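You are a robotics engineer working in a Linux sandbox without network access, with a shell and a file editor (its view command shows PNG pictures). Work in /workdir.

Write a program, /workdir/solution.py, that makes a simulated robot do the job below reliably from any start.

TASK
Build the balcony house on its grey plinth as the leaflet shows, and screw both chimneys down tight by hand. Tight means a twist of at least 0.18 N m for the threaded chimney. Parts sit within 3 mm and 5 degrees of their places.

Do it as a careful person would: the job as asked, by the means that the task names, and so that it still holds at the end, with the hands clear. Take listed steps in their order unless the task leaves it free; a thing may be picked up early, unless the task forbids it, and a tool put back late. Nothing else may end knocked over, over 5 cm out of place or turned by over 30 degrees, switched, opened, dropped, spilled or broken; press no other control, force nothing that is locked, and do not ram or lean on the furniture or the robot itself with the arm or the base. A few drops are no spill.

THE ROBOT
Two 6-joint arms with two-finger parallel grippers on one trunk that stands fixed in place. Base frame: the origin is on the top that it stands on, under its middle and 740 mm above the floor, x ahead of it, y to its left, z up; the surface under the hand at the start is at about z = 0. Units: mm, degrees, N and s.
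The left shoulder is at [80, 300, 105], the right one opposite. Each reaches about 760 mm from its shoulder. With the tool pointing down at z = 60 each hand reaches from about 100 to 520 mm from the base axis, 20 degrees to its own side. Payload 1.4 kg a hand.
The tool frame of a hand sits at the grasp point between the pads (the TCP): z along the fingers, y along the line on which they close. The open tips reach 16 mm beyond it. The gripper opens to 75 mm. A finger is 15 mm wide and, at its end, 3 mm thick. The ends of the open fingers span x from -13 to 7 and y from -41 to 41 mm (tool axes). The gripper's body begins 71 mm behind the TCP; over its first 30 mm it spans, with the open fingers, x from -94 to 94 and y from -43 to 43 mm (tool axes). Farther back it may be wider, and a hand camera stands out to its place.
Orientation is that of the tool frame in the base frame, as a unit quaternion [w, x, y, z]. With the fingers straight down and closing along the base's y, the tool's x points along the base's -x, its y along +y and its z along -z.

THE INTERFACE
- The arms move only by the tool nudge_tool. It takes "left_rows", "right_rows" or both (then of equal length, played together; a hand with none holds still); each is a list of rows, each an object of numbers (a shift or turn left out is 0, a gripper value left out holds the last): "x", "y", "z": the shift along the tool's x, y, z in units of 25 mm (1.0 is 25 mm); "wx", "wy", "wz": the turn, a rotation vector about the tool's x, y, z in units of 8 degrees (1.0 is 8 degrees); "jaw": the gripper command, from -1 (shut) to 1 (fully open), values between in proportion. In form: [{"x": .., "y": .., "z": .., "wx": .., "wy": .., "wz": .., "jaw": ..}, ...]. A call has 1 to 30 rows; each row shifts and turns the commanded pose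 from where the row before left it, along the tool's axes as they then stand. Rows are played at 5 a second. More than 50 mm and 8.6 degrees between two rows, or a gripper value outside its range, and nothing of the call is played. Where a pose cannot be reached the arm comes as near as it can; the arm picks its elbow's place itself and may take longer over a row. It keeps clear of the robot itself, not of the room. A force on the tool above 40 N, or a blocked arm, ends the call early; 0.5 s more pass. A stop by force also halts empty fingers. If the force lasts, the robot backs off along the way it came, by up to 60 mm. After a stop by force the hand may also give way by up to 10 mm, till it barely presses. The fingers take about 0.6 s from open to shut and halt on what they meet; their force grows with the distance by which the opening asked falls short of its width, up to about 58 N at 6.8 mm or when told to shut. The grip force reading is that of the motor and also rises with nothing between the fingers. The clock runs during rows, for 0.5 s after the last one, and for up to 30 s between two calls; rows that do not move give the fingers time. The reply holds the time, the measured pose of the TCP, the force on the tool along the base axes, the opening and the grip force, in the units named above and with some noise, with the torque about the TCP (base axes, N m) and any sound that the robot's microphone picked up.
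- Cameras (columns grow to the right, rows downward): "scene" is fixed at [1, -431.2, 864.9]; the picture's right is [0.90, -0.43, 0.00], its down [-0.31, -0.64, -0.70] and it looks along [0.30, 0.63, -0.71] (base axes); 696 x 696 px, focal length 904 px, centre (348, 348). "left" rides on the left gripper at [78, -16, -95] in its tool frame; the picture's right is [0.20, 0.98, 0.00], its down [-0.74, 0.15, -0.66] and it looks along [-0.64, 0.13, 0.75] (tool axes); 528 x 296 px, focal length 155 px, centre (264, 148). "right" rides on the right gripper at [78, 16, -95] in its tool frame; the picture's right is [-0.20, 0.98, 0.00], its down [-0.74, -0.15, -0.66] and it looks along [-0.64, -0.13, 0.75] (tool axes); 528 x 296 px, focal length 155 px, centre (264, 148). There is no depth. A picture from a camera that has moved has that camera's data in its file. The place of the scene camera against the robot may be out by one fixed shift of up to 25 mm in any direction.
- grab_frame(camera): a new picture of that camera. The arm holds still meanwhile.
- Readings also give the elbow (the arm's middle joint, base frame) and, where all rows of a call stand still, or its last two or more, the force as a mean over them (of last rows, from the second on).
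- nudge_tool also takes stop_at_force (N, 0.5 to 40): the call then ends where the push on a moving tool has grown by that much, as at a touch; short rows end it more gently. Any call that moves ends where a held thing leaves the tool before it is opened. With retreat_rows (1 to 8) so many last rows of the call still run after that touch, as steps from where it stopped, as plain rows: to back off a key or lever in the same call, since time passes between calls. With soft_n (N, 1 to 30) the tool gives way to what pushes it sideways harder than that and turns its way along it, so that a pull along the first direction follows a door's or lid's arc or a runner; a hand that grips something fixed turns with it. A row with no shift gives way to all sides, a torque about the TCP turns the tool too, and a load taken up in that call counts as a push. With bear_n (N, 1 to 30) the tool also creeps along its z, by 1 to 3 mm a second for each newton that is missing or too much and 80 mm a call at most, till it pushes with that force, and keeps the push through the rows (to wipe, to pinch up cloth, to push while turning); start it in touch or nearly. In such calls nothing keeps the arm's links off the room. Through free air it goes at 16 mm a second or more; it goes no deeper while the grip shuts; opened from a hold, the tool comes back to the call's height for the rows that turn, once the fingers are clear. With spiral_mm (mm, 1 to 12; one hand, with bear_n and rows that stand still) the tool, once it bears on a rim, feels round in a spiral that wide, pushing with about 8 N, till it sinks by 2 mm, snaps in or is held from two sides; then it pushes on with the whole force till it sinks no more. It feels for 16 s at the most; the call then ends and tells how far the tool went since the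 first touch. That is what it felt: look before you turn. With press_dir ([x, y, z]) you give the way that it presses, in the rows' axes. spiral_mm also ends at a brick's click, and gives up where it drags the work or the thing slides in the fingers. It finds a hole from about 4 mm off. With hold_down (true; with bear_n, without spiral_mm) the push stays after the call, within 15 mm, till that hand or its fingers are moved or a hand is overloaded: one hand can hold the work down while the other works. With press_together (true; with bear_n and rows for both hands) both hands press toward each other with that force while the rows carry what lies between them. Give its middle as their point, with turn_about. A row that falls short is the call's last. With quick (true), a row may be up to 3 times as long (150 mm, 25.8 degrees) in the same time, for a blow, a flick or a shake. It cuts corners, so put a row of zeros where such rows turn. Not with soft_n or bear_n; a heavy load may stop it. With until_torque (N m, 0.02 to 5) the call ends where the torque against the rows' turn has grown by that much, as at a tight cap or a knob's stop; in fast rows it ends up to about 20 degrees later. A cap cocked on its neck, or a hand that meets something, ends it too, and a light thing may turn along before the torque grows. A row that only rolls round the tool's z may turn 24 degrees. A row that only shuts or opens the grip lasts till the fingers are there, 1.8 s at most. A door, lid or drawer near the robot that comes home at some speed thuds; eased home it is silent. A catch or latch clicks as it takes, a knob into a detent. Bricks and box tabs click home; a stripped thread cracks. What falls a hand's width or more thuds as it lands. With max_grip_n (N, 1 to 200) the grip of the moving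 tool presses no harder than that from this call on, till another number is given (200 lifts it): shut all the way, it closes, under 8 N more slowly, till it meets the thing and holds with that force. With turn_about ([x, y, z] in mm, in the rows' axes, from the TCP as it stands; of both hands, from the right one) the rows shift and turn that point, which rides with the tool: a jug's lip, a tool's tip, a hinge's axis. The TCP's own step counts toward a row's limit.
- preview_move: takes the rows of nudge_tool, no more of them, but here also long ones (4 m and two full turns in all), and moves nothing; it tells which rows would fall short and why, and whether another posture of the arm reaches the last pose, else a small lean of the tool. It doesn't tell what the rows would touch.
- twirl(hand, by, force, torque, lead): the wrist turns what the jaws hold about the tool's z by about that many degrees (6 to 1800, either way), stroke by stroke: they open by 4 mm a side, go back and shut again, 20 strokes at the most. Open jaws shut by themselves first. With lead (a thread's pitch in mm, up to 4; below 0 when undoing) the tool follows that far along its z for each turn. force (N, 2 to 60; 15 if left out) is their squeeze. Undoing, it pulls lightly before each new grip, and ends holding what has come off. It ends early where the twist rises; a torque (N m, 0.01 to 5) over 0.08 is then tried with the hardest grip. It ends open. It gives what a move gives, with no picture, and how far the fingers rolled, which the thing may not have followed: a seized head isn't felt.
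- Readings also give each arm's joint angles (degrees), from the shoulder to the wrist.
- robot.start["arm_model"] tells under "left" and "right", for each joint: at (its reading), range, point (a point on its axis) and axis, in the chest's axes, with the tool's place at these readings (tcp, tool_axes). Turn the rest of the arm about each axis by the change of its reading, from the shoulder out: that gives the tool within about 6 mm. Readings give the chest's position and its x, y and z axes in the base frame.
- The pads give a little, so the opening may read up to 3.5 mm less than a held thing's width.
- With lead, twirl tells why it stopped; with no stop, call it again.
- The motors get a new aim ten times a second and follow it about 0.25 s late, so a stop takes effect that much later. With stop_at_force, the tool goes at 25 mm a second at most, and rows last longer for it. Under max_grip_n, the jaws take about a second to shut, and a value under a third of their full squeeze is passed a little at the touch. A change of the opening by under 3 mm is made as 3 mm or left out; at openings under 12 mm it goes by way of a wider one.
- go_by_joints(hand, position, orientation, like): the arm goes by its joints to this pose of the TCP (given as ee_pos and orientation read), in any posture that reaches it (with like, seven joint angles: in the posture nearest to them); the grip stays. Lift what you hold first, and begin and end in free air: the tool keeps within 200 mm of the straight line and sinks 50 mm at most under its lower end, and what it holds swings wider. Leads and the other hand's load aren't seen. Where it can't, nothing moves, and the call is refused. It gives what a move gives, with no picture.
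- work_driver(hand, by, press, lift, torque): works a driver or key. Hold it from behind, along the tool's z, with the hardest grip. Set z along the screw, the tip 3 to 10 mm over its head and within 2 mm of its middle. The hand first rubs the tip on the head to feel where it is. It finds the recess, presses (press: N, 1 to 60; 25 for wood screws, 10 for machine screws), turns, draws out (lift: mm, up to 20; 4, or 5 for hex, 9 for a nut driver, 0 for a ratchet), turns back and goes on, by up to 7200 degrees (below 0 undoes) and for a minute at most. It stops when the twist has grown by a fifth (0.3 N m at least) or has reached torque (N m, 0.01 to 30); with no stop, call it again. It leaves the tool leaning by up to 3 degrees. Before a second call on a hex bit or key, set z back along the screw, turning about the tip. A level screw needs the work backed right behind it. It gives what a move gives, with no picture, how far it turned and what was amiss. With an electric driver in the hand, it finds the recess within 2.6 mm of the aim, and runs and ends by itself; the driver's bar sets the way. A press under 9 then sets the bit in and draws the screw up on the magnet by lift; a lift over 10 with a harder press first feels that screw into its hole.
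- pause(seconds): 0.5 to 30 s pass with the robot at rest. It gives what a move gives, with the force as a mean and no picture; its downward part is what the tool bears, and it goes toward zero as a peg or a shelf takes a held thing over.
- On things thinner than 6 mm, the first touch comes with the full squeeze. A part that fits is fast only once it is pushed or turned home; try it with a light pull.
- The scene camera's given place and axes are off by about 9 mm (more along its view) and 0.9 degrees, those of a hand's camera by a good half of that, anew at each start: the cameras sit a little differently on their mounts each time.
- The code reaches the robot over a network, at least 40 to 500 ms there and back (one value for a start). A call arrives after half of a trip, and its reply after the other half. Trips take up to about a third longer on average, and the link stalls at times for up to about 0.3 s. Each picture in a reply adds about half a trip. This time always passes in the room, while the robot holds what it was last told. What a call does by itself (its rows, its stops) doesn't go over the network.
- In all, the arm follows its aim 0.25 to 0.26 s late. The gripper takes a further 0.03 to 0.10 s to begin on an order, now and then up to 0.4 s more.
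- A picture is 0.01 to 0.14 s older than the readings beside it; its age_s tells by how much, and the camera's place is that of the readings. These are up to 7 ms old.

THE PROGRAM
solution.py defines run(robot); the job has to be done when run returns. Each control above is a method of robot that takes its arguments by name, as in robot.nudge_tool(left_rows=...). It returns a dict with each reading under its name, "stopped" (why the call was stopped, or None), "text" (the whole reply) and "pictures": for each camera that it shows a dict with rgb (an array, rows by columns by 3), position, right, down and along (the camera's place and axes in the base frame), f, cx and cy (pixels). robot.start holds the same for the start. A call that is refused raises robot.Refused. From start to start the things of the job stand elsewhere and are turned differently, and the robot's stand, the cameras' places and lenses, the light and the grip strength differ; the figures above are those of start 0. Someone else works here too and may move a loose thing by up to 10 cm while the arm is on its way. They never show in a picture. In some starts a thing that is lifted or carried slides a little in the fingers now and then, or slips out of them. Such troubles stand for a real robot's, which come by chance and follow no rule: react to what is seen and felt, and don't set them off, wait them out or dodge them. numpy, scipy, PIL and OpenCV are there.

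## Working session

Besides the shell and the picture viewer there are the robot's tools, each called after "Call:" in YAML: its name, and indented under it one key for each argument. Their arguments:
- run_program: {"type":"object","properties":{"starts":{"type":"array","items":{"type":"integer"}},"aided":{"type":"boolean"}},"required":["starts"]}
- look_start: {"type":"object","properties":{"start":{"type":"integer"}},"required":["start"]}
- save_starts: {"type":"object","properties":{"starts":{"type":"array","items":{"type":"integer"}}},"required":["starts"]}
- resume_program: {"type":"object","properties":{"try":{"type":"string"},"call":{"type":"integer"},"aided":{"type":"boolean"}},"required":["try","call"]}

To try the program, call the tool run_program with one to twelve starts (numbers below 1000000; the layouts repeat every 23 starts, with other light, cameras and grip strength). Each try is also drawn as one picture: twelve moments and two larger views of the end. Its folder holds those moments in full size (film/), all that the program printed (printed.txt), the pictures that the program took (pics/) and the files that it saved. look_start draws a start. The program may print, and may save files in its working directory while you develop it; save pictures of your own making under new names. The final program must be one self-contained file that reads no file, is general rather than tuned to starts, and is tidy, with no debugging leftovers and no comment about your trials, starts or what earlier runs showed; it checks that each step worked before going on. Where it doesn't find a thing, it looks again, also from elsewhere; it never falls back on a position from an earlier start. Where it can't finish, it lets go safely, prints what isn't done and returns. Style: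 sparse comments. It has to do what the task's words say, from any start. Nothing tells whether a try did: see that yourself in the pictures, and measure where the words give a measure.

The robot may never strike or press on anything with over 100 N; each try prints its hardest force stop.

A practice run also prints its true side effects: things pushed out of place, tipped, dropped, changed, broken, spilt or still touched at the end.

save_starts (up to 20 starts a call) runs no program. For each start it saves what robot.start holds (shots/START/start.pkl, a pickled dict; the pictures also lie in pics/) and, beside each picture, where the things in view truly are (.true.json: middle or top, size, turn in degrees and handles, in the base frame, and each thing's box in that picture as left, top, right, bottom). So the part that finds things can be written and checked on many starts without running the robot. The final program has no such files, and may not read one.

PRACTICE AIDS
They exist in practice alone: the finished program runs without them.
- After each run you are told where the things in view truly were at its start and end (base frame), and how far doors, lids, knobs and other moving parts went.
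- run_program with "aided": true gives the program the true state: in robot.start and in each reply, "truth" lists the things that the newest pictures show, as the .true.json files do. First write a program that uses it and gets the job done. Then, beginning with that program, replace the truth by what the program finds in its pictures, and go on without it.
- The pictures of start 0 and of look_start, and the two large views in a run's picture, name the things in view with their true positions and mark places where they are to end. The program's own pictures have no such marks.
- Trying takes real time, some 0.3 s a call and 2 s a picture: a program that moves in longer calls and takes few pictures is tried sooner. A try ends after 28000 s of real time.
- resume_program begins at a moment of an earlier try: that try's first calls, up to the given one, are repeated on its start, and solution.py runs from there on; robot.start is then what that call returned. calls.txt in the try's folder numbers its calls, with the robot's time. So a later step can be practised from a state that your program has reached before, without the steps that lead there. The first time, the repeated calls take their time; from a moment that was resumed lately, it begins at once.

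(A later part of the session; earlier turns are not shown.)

```bash
cd /workdir && cat src/plan.py
```

```text
from arm import *

# ---------------------------------------------------------------- clearance, grasps and routes

AMPLE = 12.0
CLUTTER_HEIGHT = 62.0
CARRY_HEIGHT = 26.0
TABLE_RISE = 80.0
FINGER_PLAY = 12.0
LEG_COST = 12.0
PAD = 9.5
TURNING_LEAN = 42
MOST_LEAN = 76
# Ways to take a grasp: its tilt out of true, and the play of the open fingers.
SQUARELY = ((0, FINGER_PLAY),)
ANYHOW = SQUARELY + ((0, 5),) + tuple((k * tilt, FINGER_PLAY + tilt / 2) for tilt in (10, 16, 24) for k in BOTH)
# So far from an arm's foot and so skew to it, the house can be reached from its end and its front.
SITE_DISTANCE, SITE_SKEW = 380.0, 54.0


def spots(xs, ys, zs, axis, width, cost):
    return [(point, axis, width, cost) for point in itertools.product(xs, ys, zs)]


def storey_spots(height):
    return (spots((-58, 58), [1.65], [16], 1, 43.3, 1)
            + spots((-56, 0, 56), (-6, 11), [height / 2], 2, height, 5))


def panel_spots(half):
    return (spots([0], (-3.4, 3.4), (12, 31, 52), 0, 2 * half, 1) + spots([0], (-5.8, 5.8), (42, 52), 0, 2 * half, 3)
            + spots([0], (-3.4, 3.4), [31.4], 2, 62.8, 4) + spots((7 - half, half - 7), [0], (8, 31), 1, 8, 3))


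# Where the pads may meet on a part: point, closing axis, width, cost. Between two frames a finger would wedge.
PINCHES = {
    "plinth": spots((-68, 68), [-32], [42], 1, 8.4, 0),
    "ground storey": spots((-42, 42), [1.65], [54], 1, 43.3, 0) + spots((-54, 54), [1.65], (40, 52), 1, 43.3, 0.5),
    "upper storey": spots((-15, 15), [0], [54], 1, 46.6, 0) + spots((-60, 60), [1.65], (40, 55), 1, 43.3, 1),
    "door": [((0, 0, 56), 0, 36, 0), ((0, 0, 54), 1, 8, 5)],
    "shutter": [((0, 0, 56), 0, 28, 0), ((0, 0, 54), 1, 8, 5)],
    "floor": [((x, -37.5, z), 1, 20, abs(x) / 25 + (z - 14.6) / 2) for x in (-36, 0, 36) for z in (14.6, 17.2)],
    "baluster": [((0, 0, 22), 1, 12.6, 0)],
    "handrail": [((x, 0, z), 1, 16, abs(x) / 25 + z - 8) for x in (-36, 0, 36) for z in (8, 10.4)],
    "roof": [((x, 0, z), 1, 22, abs(x) / 15 + (z - 29.4) / 2) for x in (-22, 0, 22) for z in (29.4, 32)],
    "chimney": [((0, 0, 20), 1, 24.2, 0)],
}
# More of them, for a part that has fallen over or is hard to get at.
SPARE_PINCHES = {
    "ground storey": storey_spots(70) + spots((-19, 19), [0], (16, 54), 1, 46.6, 2),
    "upper storey": storey_spots(72) + spots((-15, 15), [0], [16], 1, 46.6, 1),
    "door": panel_spots(18),
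    "shutter": panel_spots(14),
    "floor": spots((-68, 68), [-37.5], [14.6], 1, 20, 8) + spots((-66, 0, 66), [-37.5], [8.9], 2, 17.8, 5)
    + spots((-66, 0, 66), [35], [3.4], 2, 6.8, 4),
    "baluster": spots((-1.2, 1.2), [0], [22], 1, 12.6, 1) + spots((-3.5, 3.5), [0], [24], 1, 12.6, 2)
    + spots((-1.2, 1.2), [0], [19.7], 2, 39.4, 4),
    "handrail": spots((-63, 63), [0], [8], 1, 16, 8) + spots((-63, 63), (-3, 3), [5.4], 2, 10.8, 8)
    + spots((-36, 0, 36), (-6, 6), [5.4], 2, 10.8, 2),
    "roof": spots((-70, 70), [0], [29.4], 1, 22, 14) + spots((-72, 72), [0], [18], 2, 36, 8)
    + spots((-24, 0, 24), (-9, 9), [18], 2, 36, 3),
    "chimney": spots([0], [0], [13], 1, 22.5, 2) + spots((-2, 2), [0], [15], 2, 30, 5),
}
# Let go in the first attitude, a part drops into the second.
TIPPED = {"handrail": [(rx(40), rx(0))], "roof": [(rx(42), rx(0))], "chimney": [(rx(102), rx(85.2))],
          "floor": [(T, rx(0)) for T in (rx(-35), rx(35), ry(-30), ry(30))]}
# The leaflet's order. A part has its seat on a host, meets its guide at entry above the seat,
# and is let go at release above it.
Step = collections.namedtuple("Step", "name host seat entry release")
STEPS = [Step("ground storey", "plinth", (0, 27.7, 19.7), 192.3, 0),
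         Step("door", "ground storey", (0, -15.25, 4.7), 65.3, 22),
         Step("floor", "plinth", (0, 5.5, 89.7), 122.3, 0),
         Step("upper storey", "plinth", (0, 27.7, 96.5), 115.5, 0),
         *[Step("shutter", "upper storey", (30 * k, -15.25, 4.7), 67.3, 24) for k in BOTH],
         *[Step("baluster", "floor", (x, -37.5, 7.8), 10, 0) for x in PEG_X],
         Step("handrail", "floor", (0, -37.5, 39.8), 7.4, 0),
         Step("roof", "plinth", (0, 28, 168.5), 43.5, 0),
         *[Step("chimney", "plinth", (45 * k, 28, 204.5), 7.5, 0) for k in BOTH]]
Leg = collections.namedtuple("Leg", "part arm take opening grasp width place rest twin final")
Stop = collections.namedtuple("Stop", "place rest cost to_go arrive leave")
Drag = collections.namedtuple("Drag", "arm grasp width path")
HULL_CUTS = {"plinth": range(6), "floor": (0, 1, 2), "roof": (0, 1, 2), "baluster": (0, 5, 6)}


class Stuck(Setback):
    def __init__(self, part):
        super().__init__(f"neither hand can get at the {part.name}")
        self.part = part


def hulls(name, T):
    """A thing as rounded boxes: frame, half sizes, radius."""
    if name == "leaflet":
        return [(T @ shift((0, -29, 132)) @ rx(-27) @ shift((0, 20, 0)), np.array([210, 20, 150]), 4)]
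    shape, cuts = SHAPES[name], HULL_CUTS.get(name, (0, None))
    bounds = [(shape.low[a:b].min(0), shape.high[a:b].max(0)) for a, b in zip(cuts, cuts[1:])]
    return [(T @ shift((low + high) / 2), (high - low) / 2, 0) for low, high in bounds]


def capsule(T, a, b, radius):
    a, b = apply(T, [a, b])
    frame = shift((a + b) / 2)
    frame[:3, :3] = np.linalg.svd([b - a])[2].T
    return frame, np.array([norm(b - a) / 2, 0, 0]), radius


@functools.cache
def skin(name):
    points = []
    for T, half, _ in hulls(name, np.eye(4)):
        grid = lattice(*(np.linspace(-h, h, int(h / 8) + 2) for h in half)).reshape(-1, 3)
        points.append(apply(T, grid[np.isclose(abs(grid), half).any(1)]))
    return np.concatenate(points)


def gaps(points, radii, obstacles, enough=AMPLE):
    """For each row of spheres, the least clearance from the obstacles."""
    flat = np.ascontiguousarray(points.reshape(-1, 3).T, np.float32)
    r = np.broadcast_to(np.float32(radii), points.shape[:-1]).ravel()
    least = np.full(len(r), enough, float)
    for T, half, radius in obstacles:
        reach = np.float32(abs(T[:3, :3]) @ half + radius + enough)
        near = np.nonzero(abs(flat[1] - np.float32(T[1, 3])) - r < reach[1])[0]
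        for axis in (0, 2):
            near = near[abs(flat[axis, near] - T[axis, 3]) - r[near] < reach[axis]]
        if len(near):
            out = abs((flat[:, near].T - T[:3, 3]) @ T[:3, :3]) - half
            gap = norm(out.clip(0)) + out.max(1).clip(None, 0) - radius - r[near]
            least[near] = np.minimum(least[near], gap)
    return least.reshape(points.shape[:-1]).min(-1)


def beads(a, b, radius, spacing=None):
    count = int(norm(np.subtract(a, b)) / (spacing or 1.3 * radius)) + 2
    return np.c_[np.linspace(a, b, count), np.full(count, radius)]


@functools.cache
def hand_spheres(hand):
    """Centres, radii with a margin, and the way in which each moves with the jaws."""
    finger = []
    for z in (14.5, 9, 2, -7, -18, -32, -48, -59):
        x, inner, outer = (np.interp(-z, -FINGER[:, 0], FINGER[:, k]) for k in (1, 2, 3))
        r, y = (outer - inner) / 2, (outer + inner) / 2
        finger.append(beads((x - 1 + r, y, z), (7 - r, y, z), r + 0.5 + (14.5 - z) / 25, 5 + 2 * r))
    finger = np.concatenate(finger)
    y = -20 * SIDE[hand]
    body = np.concatenate([beads((-86, k, -78), (-8, k, -78), 21) for k in (-26, 0, 26)] + [
        beads((80, y, -106), (88, y, -122), 25), beads((15, y / 2, -123), (60, y, -123), 19)])
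    spheres = np.r_[finger, finger * (1, -1, 1, 1), body]
    return spheres[:, :3], spheres[:, 3], np.repeat([0.5, -0.5, 0], [len(finger), len(finger), len(body)])


def hand_points(hand, opening):
    centres, radii, side = hand_spheres(hand)
    return centres + np.multiply.outer(opening, side)[..., None] * (0, 1, 0), radii


LIMB_SPHERES = [(k, beads(a, b, r + 7)) for k, a, b, r in LIMBS[2:]]


def opening_for(width):
    return np.minimum(width + FINGER_PLAY, FULLY_OPEN)


def backed(tools, distance):
    """Tool poses drawn back as steeply as the plane of the fingers allows."""
    across = tools[..., :3, 1]
    return shift(distance * unit(UP - across * across[..., 2:])) @ tools


@functools.cache
def grasps(name, spare=False):
    """Tool poses in a part's frame, with their widths and costs."""
    found = []
    for point, axis, width, cost in PINCHES[name] + (SPARE_PINCHES[name] if spare else []):
        across = (rz(90), np.eye(4), rx(90))[axis]
        flips = (0,) if name in SYMMETRY and axis < 2 else (0, 180)
        points, radii = hand_points("left", opening_for(width))
        for flip, lean in itertools.product(flips, np.arange(-180, 180, 7.5) if spare else range(-42, 71, 7)):
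            T = shift(point) @ across @ rz(flip) @ ry(180 - lean) @ shift(-PAD * UP)
            if gaps(apply(T, points)[None], radii, hulls(name, np.eye(4)))[0] > 0:
                awkward = abs(lean - TURNING_LEAN) / 5 if name == "chimney" else abs(lean) / 30
                found.append((T, width, cost + (0 if spare else awkward)))
    return tuple(np.array(column) for column in zip(*found))


@functools.lru_cache(6)
def takes(name, spare, ways):
    """Each grasp on each twin in each way: tool poses, openings and costs."""
    tools, widths, costs = grasps(name, spare)
    twin, tilt, play = (np.array(column) for column in zip(*[(T, *way) for T in twins(name) for way in ways]))
    tools = twin @ tools[:, None] @ shift(PAD * UP) @ rx(tilt) @ raised(np.eye(4), -PAD - abs(tilt) / 7)
    return tools, np.minimum(widths[:, None] + play, FULLY_OPEN), (costs[:, None] + abs(play - FINGER_PLAY)) / 2


def between(arm, a, b, mm, degrees):
    """Evenly spaced postures from one to another."""
    T = fk(arm.hand, np.linspace(a, b, 7))
    distance, angle = apart(T[:-1], T[1:])
    return np.linspace(a, b, int(6 * max(distance.max() / mm, angle.max() / degrees)) + 2)


def leeway(q):
    return np.minimum(q - LOW - (0, 0, 28, 0, 8, 0), HIGH - q - (0, 0, 0, 0, 8, 0)).min(-1)


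def rest_joints(arm, outward=70.0):
    return arm.joints(shift(arm.foot) @ rz(outward * SIDE[arm.hand]) @ shift((arm.rest_reach, 0, 285)) @ ry(145))


def arm_hulls(arm, q):
    """An arm with the wide berth that the other one has to give it."""
    links = arm.model(q)
    return [capsule(links[k], a, b, radius + 14) for k, a, b, radius in LIMBS] + [
        (links[-1] @ shift((0, 0, -60)), np.array([100, 55, 76]), 19)]


def carried(arm):
    return apply(inv(arm.tool) @ arm.held.world, skin(arm.held.name)) if arm.held else None


def sweep_gaps(paths, part):
    """The room between a part and the plinth on each of its paths."""
    rim = skin("plinth")[(skin("plinth")[:, 2] < 1) & (abs(skin("plinth")[:, :2]) > (84, 59)).any(1)]
    return gaps(apply_all(paths, rim + 5 * UP).reshape(len(paths), -1, 3), 0, hulls(part.name, part.world), 30)


class Room:
    """The things on the table and the two arms, and ways to move among them."""

    def __init__(self, robot):
        self.robot, self.arms = robot, [Arm(robot, hand) for hand in SIDE]
        self.parts, self.reserved, self.strip = [], [], None
        self.setbacks, self.chains = 0, {}
        self.arms[0].other, self.arms[1].other = self.arms[::-1]

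    def named(self, name):
        return [part for part in self.parts if part.name == name]

    @property
    def plinth(self):
        return self.named("plinth")[0]

    def house(self):
        return [part for part in self.parts if self.plinth in part.chain()]

    def loose(self):
        return [p for p in self.parts if p.parent is None and p.name not in FIXTURES + ("plinth",)]

    def missing(self):
        return [name for name in STOCK if lacking(name, self.parts) > (name == "leaflet")]

    @property
    def unknown_height(self):
        """How high things may reach that are not in the model."""
        if self.strip is None:
            return 228.0
        return max([CLUTTER_HEIGHT] + [2 * SHAPES[name].radius + 15 for name in self.missing() if name not in FIXTURES])

    def clutter(self):
        """Blocks over the table round the kit's strip, where other things may stand."""
        half = (self.strip[1] - self.strip[0]) / 2 + (5, 25)
        return [(shift((*(self.strip.mean(0) + (half + 1000) * way), 0)), np.array([1000, 1000, CLUTTER_HEIGHT]), 0)
                for way in ((1, 0), (0, -1), (0, 1))]

    def things(self, without=()):
        return [hull for p in self.parts if p not in without for hull in hulls(p.name, p.world)] + [
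            capsule(np.eye(4), *piece) for piece in MAST]

    def obstacles(self, arm, without=()):
        return self.things([*without, arm.held]) + arm_hulls(arm.other, arm.other.q)

    def clearances(self, arm, q, opening, obstacles, ground=0.0, load=None):
        """For each posture, the room left to the arm itself, the ground, the first joint's axis and the obstacles."""
        links = arm.model(q)
        points, radii = hand_points(arm.hand, opening)
        shy = radii + 8 + 20 * (hand_spheres(arm.hand)[0][:, 0] > 70)
        if load is not None:
            points, radii, shy = np.r_[points, load], *(np.r_[r, np.full(len(load), 4.0)] for r in (radii, shy))
        points = apply_all(links[-1], points)
        shoulder = [capsule(np.eye(4), *piece[1:]) for piece in LIMBS[1:3]]
        own = np.minimum(gaps(apply_all(inv(links[1]), points), shy, shoulder),
                         gaps(points, shy, [capsule(shift(arm.foot), (0, 0, 0), (0, 0, 70), 45),
                                            capsule(shift(arm.foot), (0, 0, 65), (0, 0, 70), 60)]))
        points = np.concatenate([points] + [apply_all(links[k], s[:, :3]) for k, s in LIMB_SPHERES[::-1]], 1)
        radii = np.concatenate([radii] + [s[:, 3] for _, s in LIMB_SPHERES[::-1]])
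        height = (points[..., 2] - radii)[:, :-len(LIMB_SPHERES[0][1])].min(1) - ground
        height = height if ground else np.where(height > 0, AMPLE, height)
        off_axis = ((links[4] - links[0])[..., 3] * links[0][..., 0]).sum(1) - 70
        return np.array([own, height, off_axis, gaps(points, radii, obstacles)])

    def clearance(self, *args):
        return self.clearances(*args).min(0)

    def strain(self, arm, tools, opening, obstacles, rise=0.0):
        """The cost of coming down on tool poses from a height; infinite where it can't be done."""
        opening = np.broadcast_to(opening, tools.shape[:-2]).ravel()
        flat, costs = tools.reshape(-1, 4, 4), np.full(len(opening), np.inf)
        steep = np.nonzero(flat[:, 2, 2] < -math.cos(math.radians(MOST_LEAN)))[0]
        centres, radii, side = hand_spheres(arm.hand)
        obstacles, bulky = obstacles + arm_hulls(arm.other, rest_joints(arm.other)), centres[:, 2] < -70
        for i in np.array_split(steep, len(steep) // 2000 + 1):
            i = i[(flat[i, 2, :3] @ centres.T + np.outer(flat[i, 2, 1] * opening[i], side) - radii).min(1) > -flat[i, 2, 3]]
            cost, least = np.zeros(len(i)), np.full(len(i), AMPLE)
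            for height in np.roll(np.linspace(rise, 0, math.ceil(rise / 28) + 1), 1):
                q = arm.joints(backed(flat[i], height))
< truncated lines 308-334 >
...@ turned_about(0 * UP, tilt * share) @ arm.tool
            wanted = here + share * (there - here) + 28 * cells[:, 1:2] * unit(np.cross(UP, there - here))
            tools[:, :3, 3] = wanted - tools[:, :3, :3] @ load.mean(0)
            tools[:, 2, 3] = levels[cells[:, 2]] - (tools[:, 2, :3] @ load.T).min(1)
            q = arm.joints(tools)
            column = (cells[:, 0] % last == 0) & (cells[:, 1] == 0)
            cells, tools, q, column = (x[column | (leeway(q) > 0)] for x in (cells, tools, q, column))
            first, final = (norm(cells - (k * last, 0, levels.searchsorted(lows[k]))).argmin() for k in (0, 1))
            free = self.clearance(arm, q, arm.width, obstacles + self.clutter(), 4, load) > 7
            free[column] = (self.clearance(arm, q[column], arm.width, obstacles) > -2) & (leeway(q[column]) > -4)
            cost = 1 + levels[cells[:, 2]].clip(0, 160) / 25 + 4 * (1 - gaps(apply_all(tools, load), 0, obstacles, 32).clip(0) / 32) * 3
            a, b = cKDTree(cells).query_pairs(1.8, output_type="ndarray").T
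            jump = abs(q[a] - q[b]).max(1)
            length = (np.maximum(norm(tools[a, :3, 3] - tools[b, :3, 3]), 4 * jump) + 1) * (cost[a] + cost[b])
            for _ in range(8):
                open_ = free[a] & free[b] & (jump < 30)
                graph = coo_matrix((length[open_], (a[open_], b[open_])), (len(q), len(q)))
                onward, nodes = dijkstra(graph, False, final, True)[1], [first]
                while onward[nodes[-1]] >= 0:
                    nodes.append(onward[nodes[-1]])
                if nodes[-1] != final:
                    break
                hops = np.array([nodes[:-1], nodes[1:]])
                tight = self.clearance(arm, q[hops].mean(0), arm.width, obstacles, 0, load) < 5
                hit = hops[tight & ~column[hops]]
                if not len(hit):
                    return np.concatenate([between(arm, *q[hop], 42, 8.2)[1:] for hop in hops.T] + [q[[final]]])
                free[hit] = False
        log("no low route")  # DEV
        return self.route(arm, arm.joints(goal))

    def route(self, arm, goal, opening=None):
        """A free way through joint space, with less room asked for near its ends."""
        obstacles, opening, load, ground = self.obstacles(arm), max(arm.width, opening or 0), carried(arm), self.unknown_height

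        def room(q):
            return self.clearances(arm, q, opening, obstacles, ground, load)

        def free(a, b):
            q = between(arm, a, b, 14, 6)
            need = (at_ends[:, None] - 1.5 + 0.6 * norm(q[:, None] - ends)).min(2).clip(None, AMPLE - 0.1)
            return (room(q) >= need).all()

        ends = np.array([arm.q, goal])
        at_ends = room(ends)
        trees, link = ([[ends[0]]], [[ends[1]]]), list(ends) if free(*ends) else None
        for k in range(0 if link else 500):
            mine, theirs = trees[k % 2], trees[1 - k % 2]
            branch = mine[RANDOM.integers(len(mine))]
            step = (RANDOM.normal(size=6) * (0.6, 0.6, 0.7, 0.9, 0.6, 1) - (0, 0.5, 0.4, 0, 0, 0)) * min(9 + k / 2, 30)
            via = (branch[-1] + step + (theirs[0][0] - branch[-1]) * RANDOM.uniform(0, 1, 6) ** 2)
            via = via.clip(np.maximum(LOW, (-120, -45, 30, -80, 10, -180)), HIGH - (2, 2, 2, 4, 10, 4))
            if room(via[None]).min() < AMPLE - 0.1 or not free(branch[-1], via):
                continue
            mine.append(branch + [via])
            near = sorted(theirs, key=lambda b: norm(b[-1] - via) + 15 * len(b))[:3]
            joined = next((mine[-1] + b[::-1] for b in near if free(via, b[-1])), None)
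            if joined:
                link = joined[::-1] if k % 2 else joined
                break
        if link is None:
            raise Setback(f"no free way for the {arm.hand} arm")
        for k in range(len(link) - 2, 0, -1):
            if free(link[k - 1], link[k + 1]):
                del link[k]
        return np.concatenate([between(arm, a, b, 34, 8) for a, b in zip(link, link[1:])] + [ends[1:]])[1:]

    def travel(self, arm, goal, opening=None):
        arm.follow(self.route(arm, goal, opening), opening)

    def park(self, arm):
        if abs(arm.q - rest_joints(arm)).max() > 5:
            self.travel(arm, rest_joints(arm))

    def use(self, arm):
        self.park(arm.other)
        return arm

    def free_places(self, part, count, spare):
        """Random places on the kit's strip with room all round: where to let go, where the part then rests, costs."""
        ways = [(T, T) for T in rests(part.name)[:None if spare else 1]]
        for T, rest in TIPPED.get(part.name, []) * spare:
            edge, rest = part.shape.corners[apply(T, part.shape.corners)[:, 2].argmin()], on_table(part.name, rest)
            ways += [(shift(apply(rest, edge) + 5 * UP) @ T @ shift(-edge), rest)] * 2
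        ways = RANDOM.choice(np.array(ways), 1500)
        xy = RANDOM.uniform(*self.strip, (len(ways), 2))
        poses = (shift(np.c_[xy, np.zeros(len(xy))]) @ rz(RANDOM.uniform(0, 360, len(xy))))[:, None] @ ways
        luck = RANDOM.uniform(0, 15, len(poses))
        for k, stop in enumerate(self.chains.pop(part.name, [])):
            poses[k], luck[k] = stop[:2], 99
        points = apply_all(poses[:, 1], skin(part.name))
        tippy = (points[..., 2].max(1) / np.ptp(part.shape.corners, axis=0).min() - 1.6).clip(0)
        feet = [(shift(arm.foot), np.array([42, 100, 20]), 0) for arm in self.arms]
        gap = gaps(points, 0, self.things([part]) + self.reserved + feet, 30)
        gap *= ((points[..., :2] > self.strip[0]) & (points[..., :2] < self.strip[1])).all((1, 2))
        best = np.argsort(-gap - luck)
        best = best[gap[best] > 12][:count]
        return poses[best, 0], poses[best, 1], ((30 - gap) / 6 + tippy)[best]

    def reach_costs(self, name, poses, obstacles, rise=TABLE_RISE, spare=False, ways=SQUARELY):
        """Costs by pose, arm, grasp and way of taking that grasp."""
        tools, openings, costs = takes(name, spare, ways)
        tools, top = poses[..., None, None, :, :] @ tools, apply_all(poses, SHAPES[name].corners)[..., 2].max(-1)
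        costs = np.where(top[..., None, None] - tools[..., 2, 3] < TABLE_RISE - 35, costs, np.inf)
        return np.stack([costs + self.strain(arm, tools, openings, obstacles, rise) for arm in self.arms], -3)

    def blocker(self, part, pose, **how):
        """A loose part that keeps the hands from a pose."""
        near = sorted((p for p in self.loose() if p is not part), key=lambda p: norm(p.middle - pose[:3, 3]))
        for k, other in enumerate(near[:7]):
            if self.reach_costs(part.name, pose, self.things([part] + near[:k + 1]), **how).min() < np.inf:
                return other
        raise Stuck(part) if pose is part.T else Setback(f"neither hand can get at the place of the {part.name}")

    def next_leg(self, part, goal=None, rise=0.0, depth=0):
        """The next carry that brings a part nearer to its goal, or with none out of the way."""
        obstacles = self.things([part])
        if depth > 3:
            raise Setback(f"the {part.name} is hemmed in")
        if goal is not None and self.reach_costs(part.name, goal, obstacles, rise).min() == np.inf:
            return self.next_leg(self.blocker(part, goal, rise=rise), depth=depth + 1)
        for spare, ways in itertools.product((False, True)[part.upset:], (SQUARELY, ANYHOW)):
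            start = self.reach_costs(part.name, part.world, obstacles, spare=spare, ways=ways)
            leg = start.min() < np.inf and self.first_leg(part, goal, rise, spare, ways, start)
            if leg:
                return leg
        return self.next_leg(self.blocker(part, part.T, spare=True, ways=ANYHOW), depth=depth + 1)

    def first_leg(self, part, goal, rise, spare, ways, start):
        """Tries ever more places to change the grasp at, till a short chain of carries is found."""
        reach = functools.partial(self.reach_costs, part.name, obstacles=self.things([part]), spare=spare)
        count = np.clip((9000 if spare else 2500) * len(ways) // start[0].size, 6, 60)
        start = start + RANDOM.uniform(0, 2 * min(self.setbacks, 4), start.shape)
        stops = [Stop(part.world, part.world, np.inf, np.inf, start, start)]
        if goal is not None:
            arrive = reach(goal, rise=rise)
            arrive[self.arms.index(self.builder().other)] += 10
            stops.append(Stop(goal, goal, 0, 0, arrive, arrive))
        for batch in range(14):
            arrive, leave = (np.array([getattr(s, way).min(2).ravel() for s in stops]) for way in ("arrive", "leave"))
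            legs = np.array([(arrive + row).min(1) for row in leave]) + LEG_COST + [s.cost for s in stops]
            to_go = np.array([s.to_go for s in stops])
            for _ in range(4):
                to_go = np.minimum(to_go, (legs + to_go).min(1))
            if to_go[0] < LEG_COST * (2.1 + 0.6 * batch if batch < 13 else 99):
                onward = (legs + to_go).argmin(1)
                n = onward[0]
                self.chains[part.name] = [stops[k] for k in (onward[n], onward[onward[n]]) if k > 1]
                (tools, widths, _), (tool, opening, _) = grasps(part.name, spare), takes(part.name, spare, ways)
                a, g = divmod((leave[0] + arrive[n]).argmin(), len(tools))
                k, twin = start[a, g].argmin(), twins(part.name)[stops[n].arrive[a, g].argmin()]
                self.dbg = batch, to_go[0], k % len(ways), spare  # DEV
                return Leg(part, self.arms[a], tool[g, k], opening[g, k], tools[g], widths[g],
                           stops[n].place, stops[n].rest, twin, stops[n].place is goal)
            places, rested, costs = self.free_places(part, count, spare)
            for place, rest, cost, arrive in zip(places, rested, costs, reach(places)):
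                leave = arrive if np.allclose(place, rest) else reach(rest)
                stops.append(Stop(place, rest, cost, 8 * LEG_COST * (goal is not None) + 8 * (rest[2, 2] < 0.9), arrive, leave))
        return None

    def plan_shove(self, part):
        """A push through a part's middle with the shut fingertips: the arm, its first pose and the slide."""
        points, others, n = apply(part.world, skin(part.name)), self.things([part]), 700
        slides = rz(RANDOM.uniform(0, 360, n))[:, :3, 0] * RANDOM.uniform(25, 110, (n, 1))
        room = np.array([gaps(points + share * slides[:, None], 0, others, 60) for share in np.linspace(0, 1, 9)])
        ends = (part.middle + slides)[:, :2]
        from_house = gaps((part.middle + slides)[:, None], 0, hulls("plinth", self.plinth.world), 90)
        gain = room[-1] / 3 + from_house / 5 - norm(slides) / 20 - norm(ends - ends.clip(*self.strip)) / 3
        keep = np.nonzero((room > min(room[0, 0], 4) - 1.5).all(0))[0]
        keep, tries = RANDOM.choice(keep, 9000 * bool(len(keep))), []
        slides, ways = slides[keep], unit(slides[keep])
        hand, radii = hand_points("left", 0)
        tools = turned_about(0 * UP, RANDOM.uniform(-50, 50, (len(keep), 3)) * (1, 1, 0)) @ rz(
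            RANDOM.uniform(0, 360, len(keep))) @ ry(180) @ shift(-14 * UP)
        back = ((part.middle - points) @ ways.T).max(0) + RANDOM.uniform(-8, 14, len(keep))
        tools = shift((part.middle - back[:, None] * ways) * (1, 1, 0)) @ tools
        tools = raised(tools, points[:, 2].min() + 1 - (apply_all(tools, hand)[..., 2] - radii).min(1))
        for arm in self.arms:
            cost = self.strain(arm, tools, 0, self.things(), TABLE_RISE) - gain[keep]
            for share in (1, 0.75, 0.5, 0.25):
                i = np.nonzero(cost < np.inf)[0]
                cost[i] += self.strain(arm, shift(share * slides[i]) @ tools[i], 0, others, TABLE_RISE * (share == 1)) / 4
            tries += [(cost[i], arm, tools[i], slides[i]) for i in np.argsort(cost)[:1] if cost[i] < np.inf]
        if not tries:
            raise Setback(f"neither hand can get at the {part.name}, even to push it")
        return min(tries, key=lambda t: t[0])[1:]

    def builder(self):
        return min(self.arms, key=lambda arm: norm(arm.foot - self.plinth.middle))

    def handy(self, plinth, slack):
        out = plinth.world[:3, 3] - self.builder().foot
        skew = abs(wrap(heading(plinth.world[:, 1]) - heading(out)))
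        return abs(skew - SITE_SKEW) < slack and abs(norm(out) - SITE_DISTANCE) < 35 + 2 * slack

    def shuts_in(self, site, without):
        """Whether a house on that site would keep the hands from a part."""
        house = hulls("plinth", site) + [(site @ shift((0, 15, 140)), np.array([85, 57, 50]), 0)]
        near = [p for p in self.loose() if p not in without and norm(p.middle - site[:3, 3]) < 220]
        return any(self.reach_costs(p.name, p.world, self.things([p, *without]) + house, spare=p.upset, ways=ANYHOW).min() > 12
                   for p in sorted(near, key=lambda p: norm(p.middle - site[:3, 3])))

    def plan_drag(self, plinth):
        """A way to slide the plinth to a handy pose that disturbs few parts."""
        arm, here, n = self.builder(), plinth.world, 1500
        bearing = heading(here[:3, 3] - arm.foot) + RANDOM.normal(0, 10, n)
        distance, skew = SITE_DISTANCE + RANDOM.uniform(-40, 35, n), SITE_SKEW * RANDOM.choice(BOTH, n)
        slide = arm.foot + rz(bearing)[:, :3, 0] * distance[:, None] - here[:3, 3]
        swivel, share = wrap(bearing + skew - heading(here[:, 1])), np.linspace(0, 1, 13)
        bulge = RANDOM.normal(size=(n, 1, 3)) * (15, 15, 0) * np.sin(np.pi * share)[:, None]
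        paths = shift(slide[:, None] * share[:, None] + bulge) @ here @ rz(
            swivel[:, None] * share ** RANDOM.uniform(1, 2, (n, 1)))
        cost = abs(swivel) / 40 + (norm(slide) + norm(bulge).max(1) + distance) / 80
        movable = [p for p in self.loose() if not p.racked]
        for part in self.parts:
            if part is not plinth and part.parent is None:
                gap, at_first = sweep_gaps(paths[:, 1:], part), sweep_gaps(paths[:1, :1], part)[0]
                cost += (3 if part in movable else 100) * (gap < min(9, at_first - 1)) - gap / 30
        tools, widths, grasp_costs = grasps("plinth")
        for _ in range(60):
            path = paths[cost.argmin()]
            cost += 50 * (apart(path[-1], paths[:, -1]) < np.array([[12], [20]])).all(0)
            gone = [p for p in movable if sweep_gaps(path[None, 1:], p)[0] < 9]
            obstacles, opening = self.things([plinth, *gone]), opening_for(widths)
            total = grasp_costs + np.max([
                self.strain(arm, T @ tools, opening, obstacles + hulls("plinth", T), TABLE_RISE * (k in (0, len(path) - 1)))
                for k, T in enumerate(path)], 0)
            if total.min() < np.inf and not self.shuts_in(path[-1], [plinth, *gone]):
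                return Drag(arm, tools[total.argmin()], widths[total.argmin()], path)
        raise Setback("found no way to turn the plinth")
```

```bash
cd /workdir && sed -n 300,340p src/plan.py; cat src/kin.py
```

```text
        steep = np.nonzero(flat[:, 2, 2] < -math.cos(math.radians(MOST_LEAN)))[0]
        centres, radii, side = hand_spheres(arm.hand)
        obstacles, bulky = obstacles + arm_hulls(arm.other, rest_joints(arm.other)), centres[:, 2] < -70
        for i in np.array_split(steep, len(steep) // 2000 + 1):
            i = i[(flat[i, 2, :3] @ centres.T + np.outer(flat[i, 2, 1] * opening[i], side) - radii).min(1) > -flat[i, 2, 3]]
            cost, least = np.zeros(len(i)), np.full(len(i), AMPLE)
            for height in np.roll(np.linspace(rise, 0, math.ceil(rise / 28) + 1), 1):
                q = arm.joints(backed(flat[i], height))
                here = (6 / (leeway(q).clip(0) + 2) + q[:, 1].clip(25) / 20 - 1.25
                        + sum(9 * (abs(q - balk).max(1) < 10) for balk in arm.balks))
                alive = leeway(q) > 0
                if alive.any():
                    own, *others = self.clearances(arm, q[alive], opening[i[alive]], obstacles)
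                    here[alive] -= 2 * own.clip(None, 0)
                    least[alive] = np.min([least[alive], own + AMPLE, *others], 0)
                cost = np.maximum(cost, here)
                i, cost, least = (x[alive & (least > 0)] for x in (i, cost, least))
            if len(i):
                among_clutter = -gaps(apply_all(flat[i], centres[bulky]), radii[bulky], self.clutter(), 0)
                costs[i] = cost + 8 / (least + 2) + 15 * (flat[i, 2, 2] + 0.55).clip(0) + 0.7 * among_clutter
        return costs.reshape(tools.shape[:-2])

    def low_route(self, arm, goal):
        """A way that keeps the held part level and near the free table, so that it can't fall far."""
        load, obstacles, ends = carried(arm), self.obstacles(arm), np.array([arm.tool, goal])
        points, D = apply_all(ends, load), goal @ inv(arm.tool)
        (here, there), lows = points.mean(1) * (1, 1, 0), points[..., 2].min(1)
        levels = np.sort(np.r_[lows, np.arange(CARRY_HEIGHT, 285, 28)])
        swivel = math.degrees(math.atan2(D[1, 0] - D[0, 1], D[0, 0] + D[1, 1]))
        tilt = rotvec((rz(-swivel) @ D)[:3, :3])
        for yaw in (swivel, swivel - math.copysign(360, swivel)):
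            last = int(max(norm(there - here) / 30, math.hypot(yaw, norm(tilt)) / 7.5)) + 2
            cells = np.intp(lattice(range(last + 1), range(-6, 7), range(len(levels)))).reshape(-1, 3)
            share = cells[:, :1] / last
            tools = rz(yaw * share[:, 0]) @ turned_about(0 * UP, tilt * share) @ arm.tool
            wanted = here + share * (there - here) + 28 * cells[:, 1:2] * unit(np.cross(UP, there - here))
            tools[:, :3, 3] = wanted - tools[:, :3, :3] @ load.mean(0)
            tools[:, 2, 3] = levels[cells[:, 2]] - (tools[:, 2, :3] @ load.T).min(1)
            q = arm.joints(tools)
            column = (cells[:, 0] % last == 0) & (cells[:, 1] == 0)
            cells, tools, q, column = (x[column | (leeway(q) > 0)] for x in (cells, tools, q, column))
import collections
import contextlib
import functools
import itertools
import math

import cv2
import numpy as np
from scipy.sparse import coo_matrix
from scipy.sparse.csgraph import dijkstra
from scipy.spatial import cKDTree
from scipy.spatial.transform import Rotation

# ---------------------------------------------------------------- poses and arm kinematics

SIDE = {"left": 1.0, "right": -1.0}
BOTH = (-1, 1)
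UP = np.array([0.0, 0.0, 1.0])
LOW = np.array([-148.0, -88.0, 2.0, -88.0, 2.0, -118.0])
HIGH = np.array([173.0, 118.0, 175.0, 88.0, 178.0, 118.0])
UPPER, FORE, FORE_BEND, WRIST = 264.0, 252.24, 13.76, 74.05
HAND = np.array([44.0, 0.0, 166.3])
RANDOM = np.random.default_rng(1)


def norm(v):
    return np.sqrt(np.square(v).sum(-1))


def unit(v):
    return np.asarray(v, float) / (norm(v)[..., None] + 1e-12)


def wrap(a, period=360.0):
    return (a + period / 2) % period - period / 2


def heading(v):
    return np.degrees(np.arctan2(v[..., 1], v[..., 0]))


def rot(v):
    return Rotation.from_rotvec(v.reshape(-1, 3), degrees=True).as_matrix().reshape(v.shape + (3,))


def rotvec(R):
    return Rotation.from_matrix(R).as_rotvec(degrees=True)


def turn(axis, degrees):
    a = np.radians(degrees)
    i, j = (axis + 1) % 3, (axis + 2) % 3
    T = np.zeros(np.shape(a) + (4, 4))
    T[..., axis, axis] = T[..., 3, 3] = 1
    T[..., i, i] = T[..., j, j] = np.cos(a)
    T[..., j, i], T[..., i, j] = np.sin(a), -np.sin(a)
    return T


rx, ry, rz = (functools.partial(turn, axis) for axis in range(3))


def shift(p):
    T = np.zeros(np.shape(p)[:-1] + (4, 4)) + np.eye(4)
    T[..., :3, 3] = p
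    return T


def raised(T, height):
    return shift(np.multiply.outer(height, UP)) @ T


def inv(T):
    out = np.zeros_like(T)
    out[..., :3, :3] = np.swapaxes(T[..., :3, :3], -1, -2)
    out[..., :3, 3:] = -out[..., :3, :3] @ T[..., :3, 3:]
    out[..., 3, 3] = 1
    return out


def apply(T, P):
    return np.asarray(P, float) @ T[:3, :3].T + T[:3, 3]


def apply_all(T, P):
    return P @ np.swapaxes(T[..., :3, :3], -1, -2) + T[..., None, :3, 3]


def twist(T):
    return np.concatenate([T[..., :3, 3], rotvec(T[..., :3, :3])], -1)


def untwist(x):
    T = shift(x[..., :3])
    T[..., :3, :3] = rot(x[..., 3:])
    return T


def apart(A, B):
    """Distance and angle between poses."""
    x = twist(inv(A) @ B)
    return norm(x[..., :3]), norm(x[..., 3:])


def straight(A, B, step):
    distance, angle = apart(A, B)
    share = np.linspace(0, 1, int(max(distance / step, angle / min(step, 7))) + 2)
    return A @ untwist(share[:, None] * twist(inv(A) @ B))


def foot(hand):
    return np.array([60.0, 300 * SIDE[hand], 0.0])


def frames(hand, q):
    """The frames behind the six joints, and the tool's."""
    s, q = SIDE[hand], np.moveaxis(q, -1, 0)
    A = shift(foot(hand) + 105 * UP) @ rz(-s * q[0])
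    B = A @ shift((20, 0, 0)) @ ry(q[1])
    C = B @ shift(UPPER * UP) @ ry(q[2] - FORE_BEND)
    D = C @ shift(FORE * UP) @ ry(q[3] + FORE_BEND)
    E = D @ shift(WRIST * UP) @ rx(-s * (q[4] - 90))
    F = E @ rz(-s * q[5])
    return A, B, C, D, E, F, F @ shift(HAND)


def fk(hand, q):
    return frames(hand, q)[-1]


def ik(hand, T):
    """Joint angles for tool poses; where one is out of reach the elbow comes out straight."""
    s = SIDE[hand]
    w = T[..., :3, 3] - T[..., :3, :3] @ HAND - foot(hand) - 105 * UP
    R = rz(-heading(w)) @ T
    pitch = np.arctan2(R[..., 0, 2], R[..., 2, 2]) % (2 * np.pi)
    swing = -np.degrees(np.arcsin(R[..., 1, 2].clip(-1, 1)))
    roll = heading((rx(-swing) @ ry(-np.degrees(pitch)) @ R)[..., 0])
    r = norm(w[..., :2]) - 20 - WRIST * np.sin(pitch)
    z = w[..., 2] - WRIST * np.cos(pitch)
    bend = np.arccos(((r * r + z * z - UPPER ** 2 - FORE ** 2) / (2 * UPPER * FORE)).clip(-1, 1))
    q1 = np.degrees(np.arctan2(r, z) - np.arctan2(FORE * np.sin(bend), UPPER + FORE * np.cos(bend)))
    q2 = np.degrees(bend) + FORE_BEND
    return np.stack([-s * heading(w), q1, q2, np.degrees(pitch) - q1 - q2, 90 - s * swing, -s * roll], -1)


def gravity_moments(hand, q):
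    """The moments of the arm's weight about its joints, in N m."""
    _, B, C, D, E, F, _ = frames(hand, q)
    b, c, d, e = (X[..., :3, 3] for X in (B, C, D, E))
    f = e + 70 * F[..., :3, 2]
    masses = [(1.5, (b + c) / 2), (1.0, (c + d) / 2), (0.85, (d + 3 * e) / 4), (0.7, f)]
    moments = np.zeros(np.shape(q))
    for k, pivot in enumerate((b, c, d, e)):
        axis = B[..., :3, 1] if k < 3 else -SIDE[hand] * D[..., :3, 0]
        lever = sum(m * (p - pivot) for m, p in masses[k:]) * 0.00981
        moments[..., k + 1] = lever[..., 0] * axis[..., 1] - lever[..., 1] * axis[..., 0]
    return moments
```

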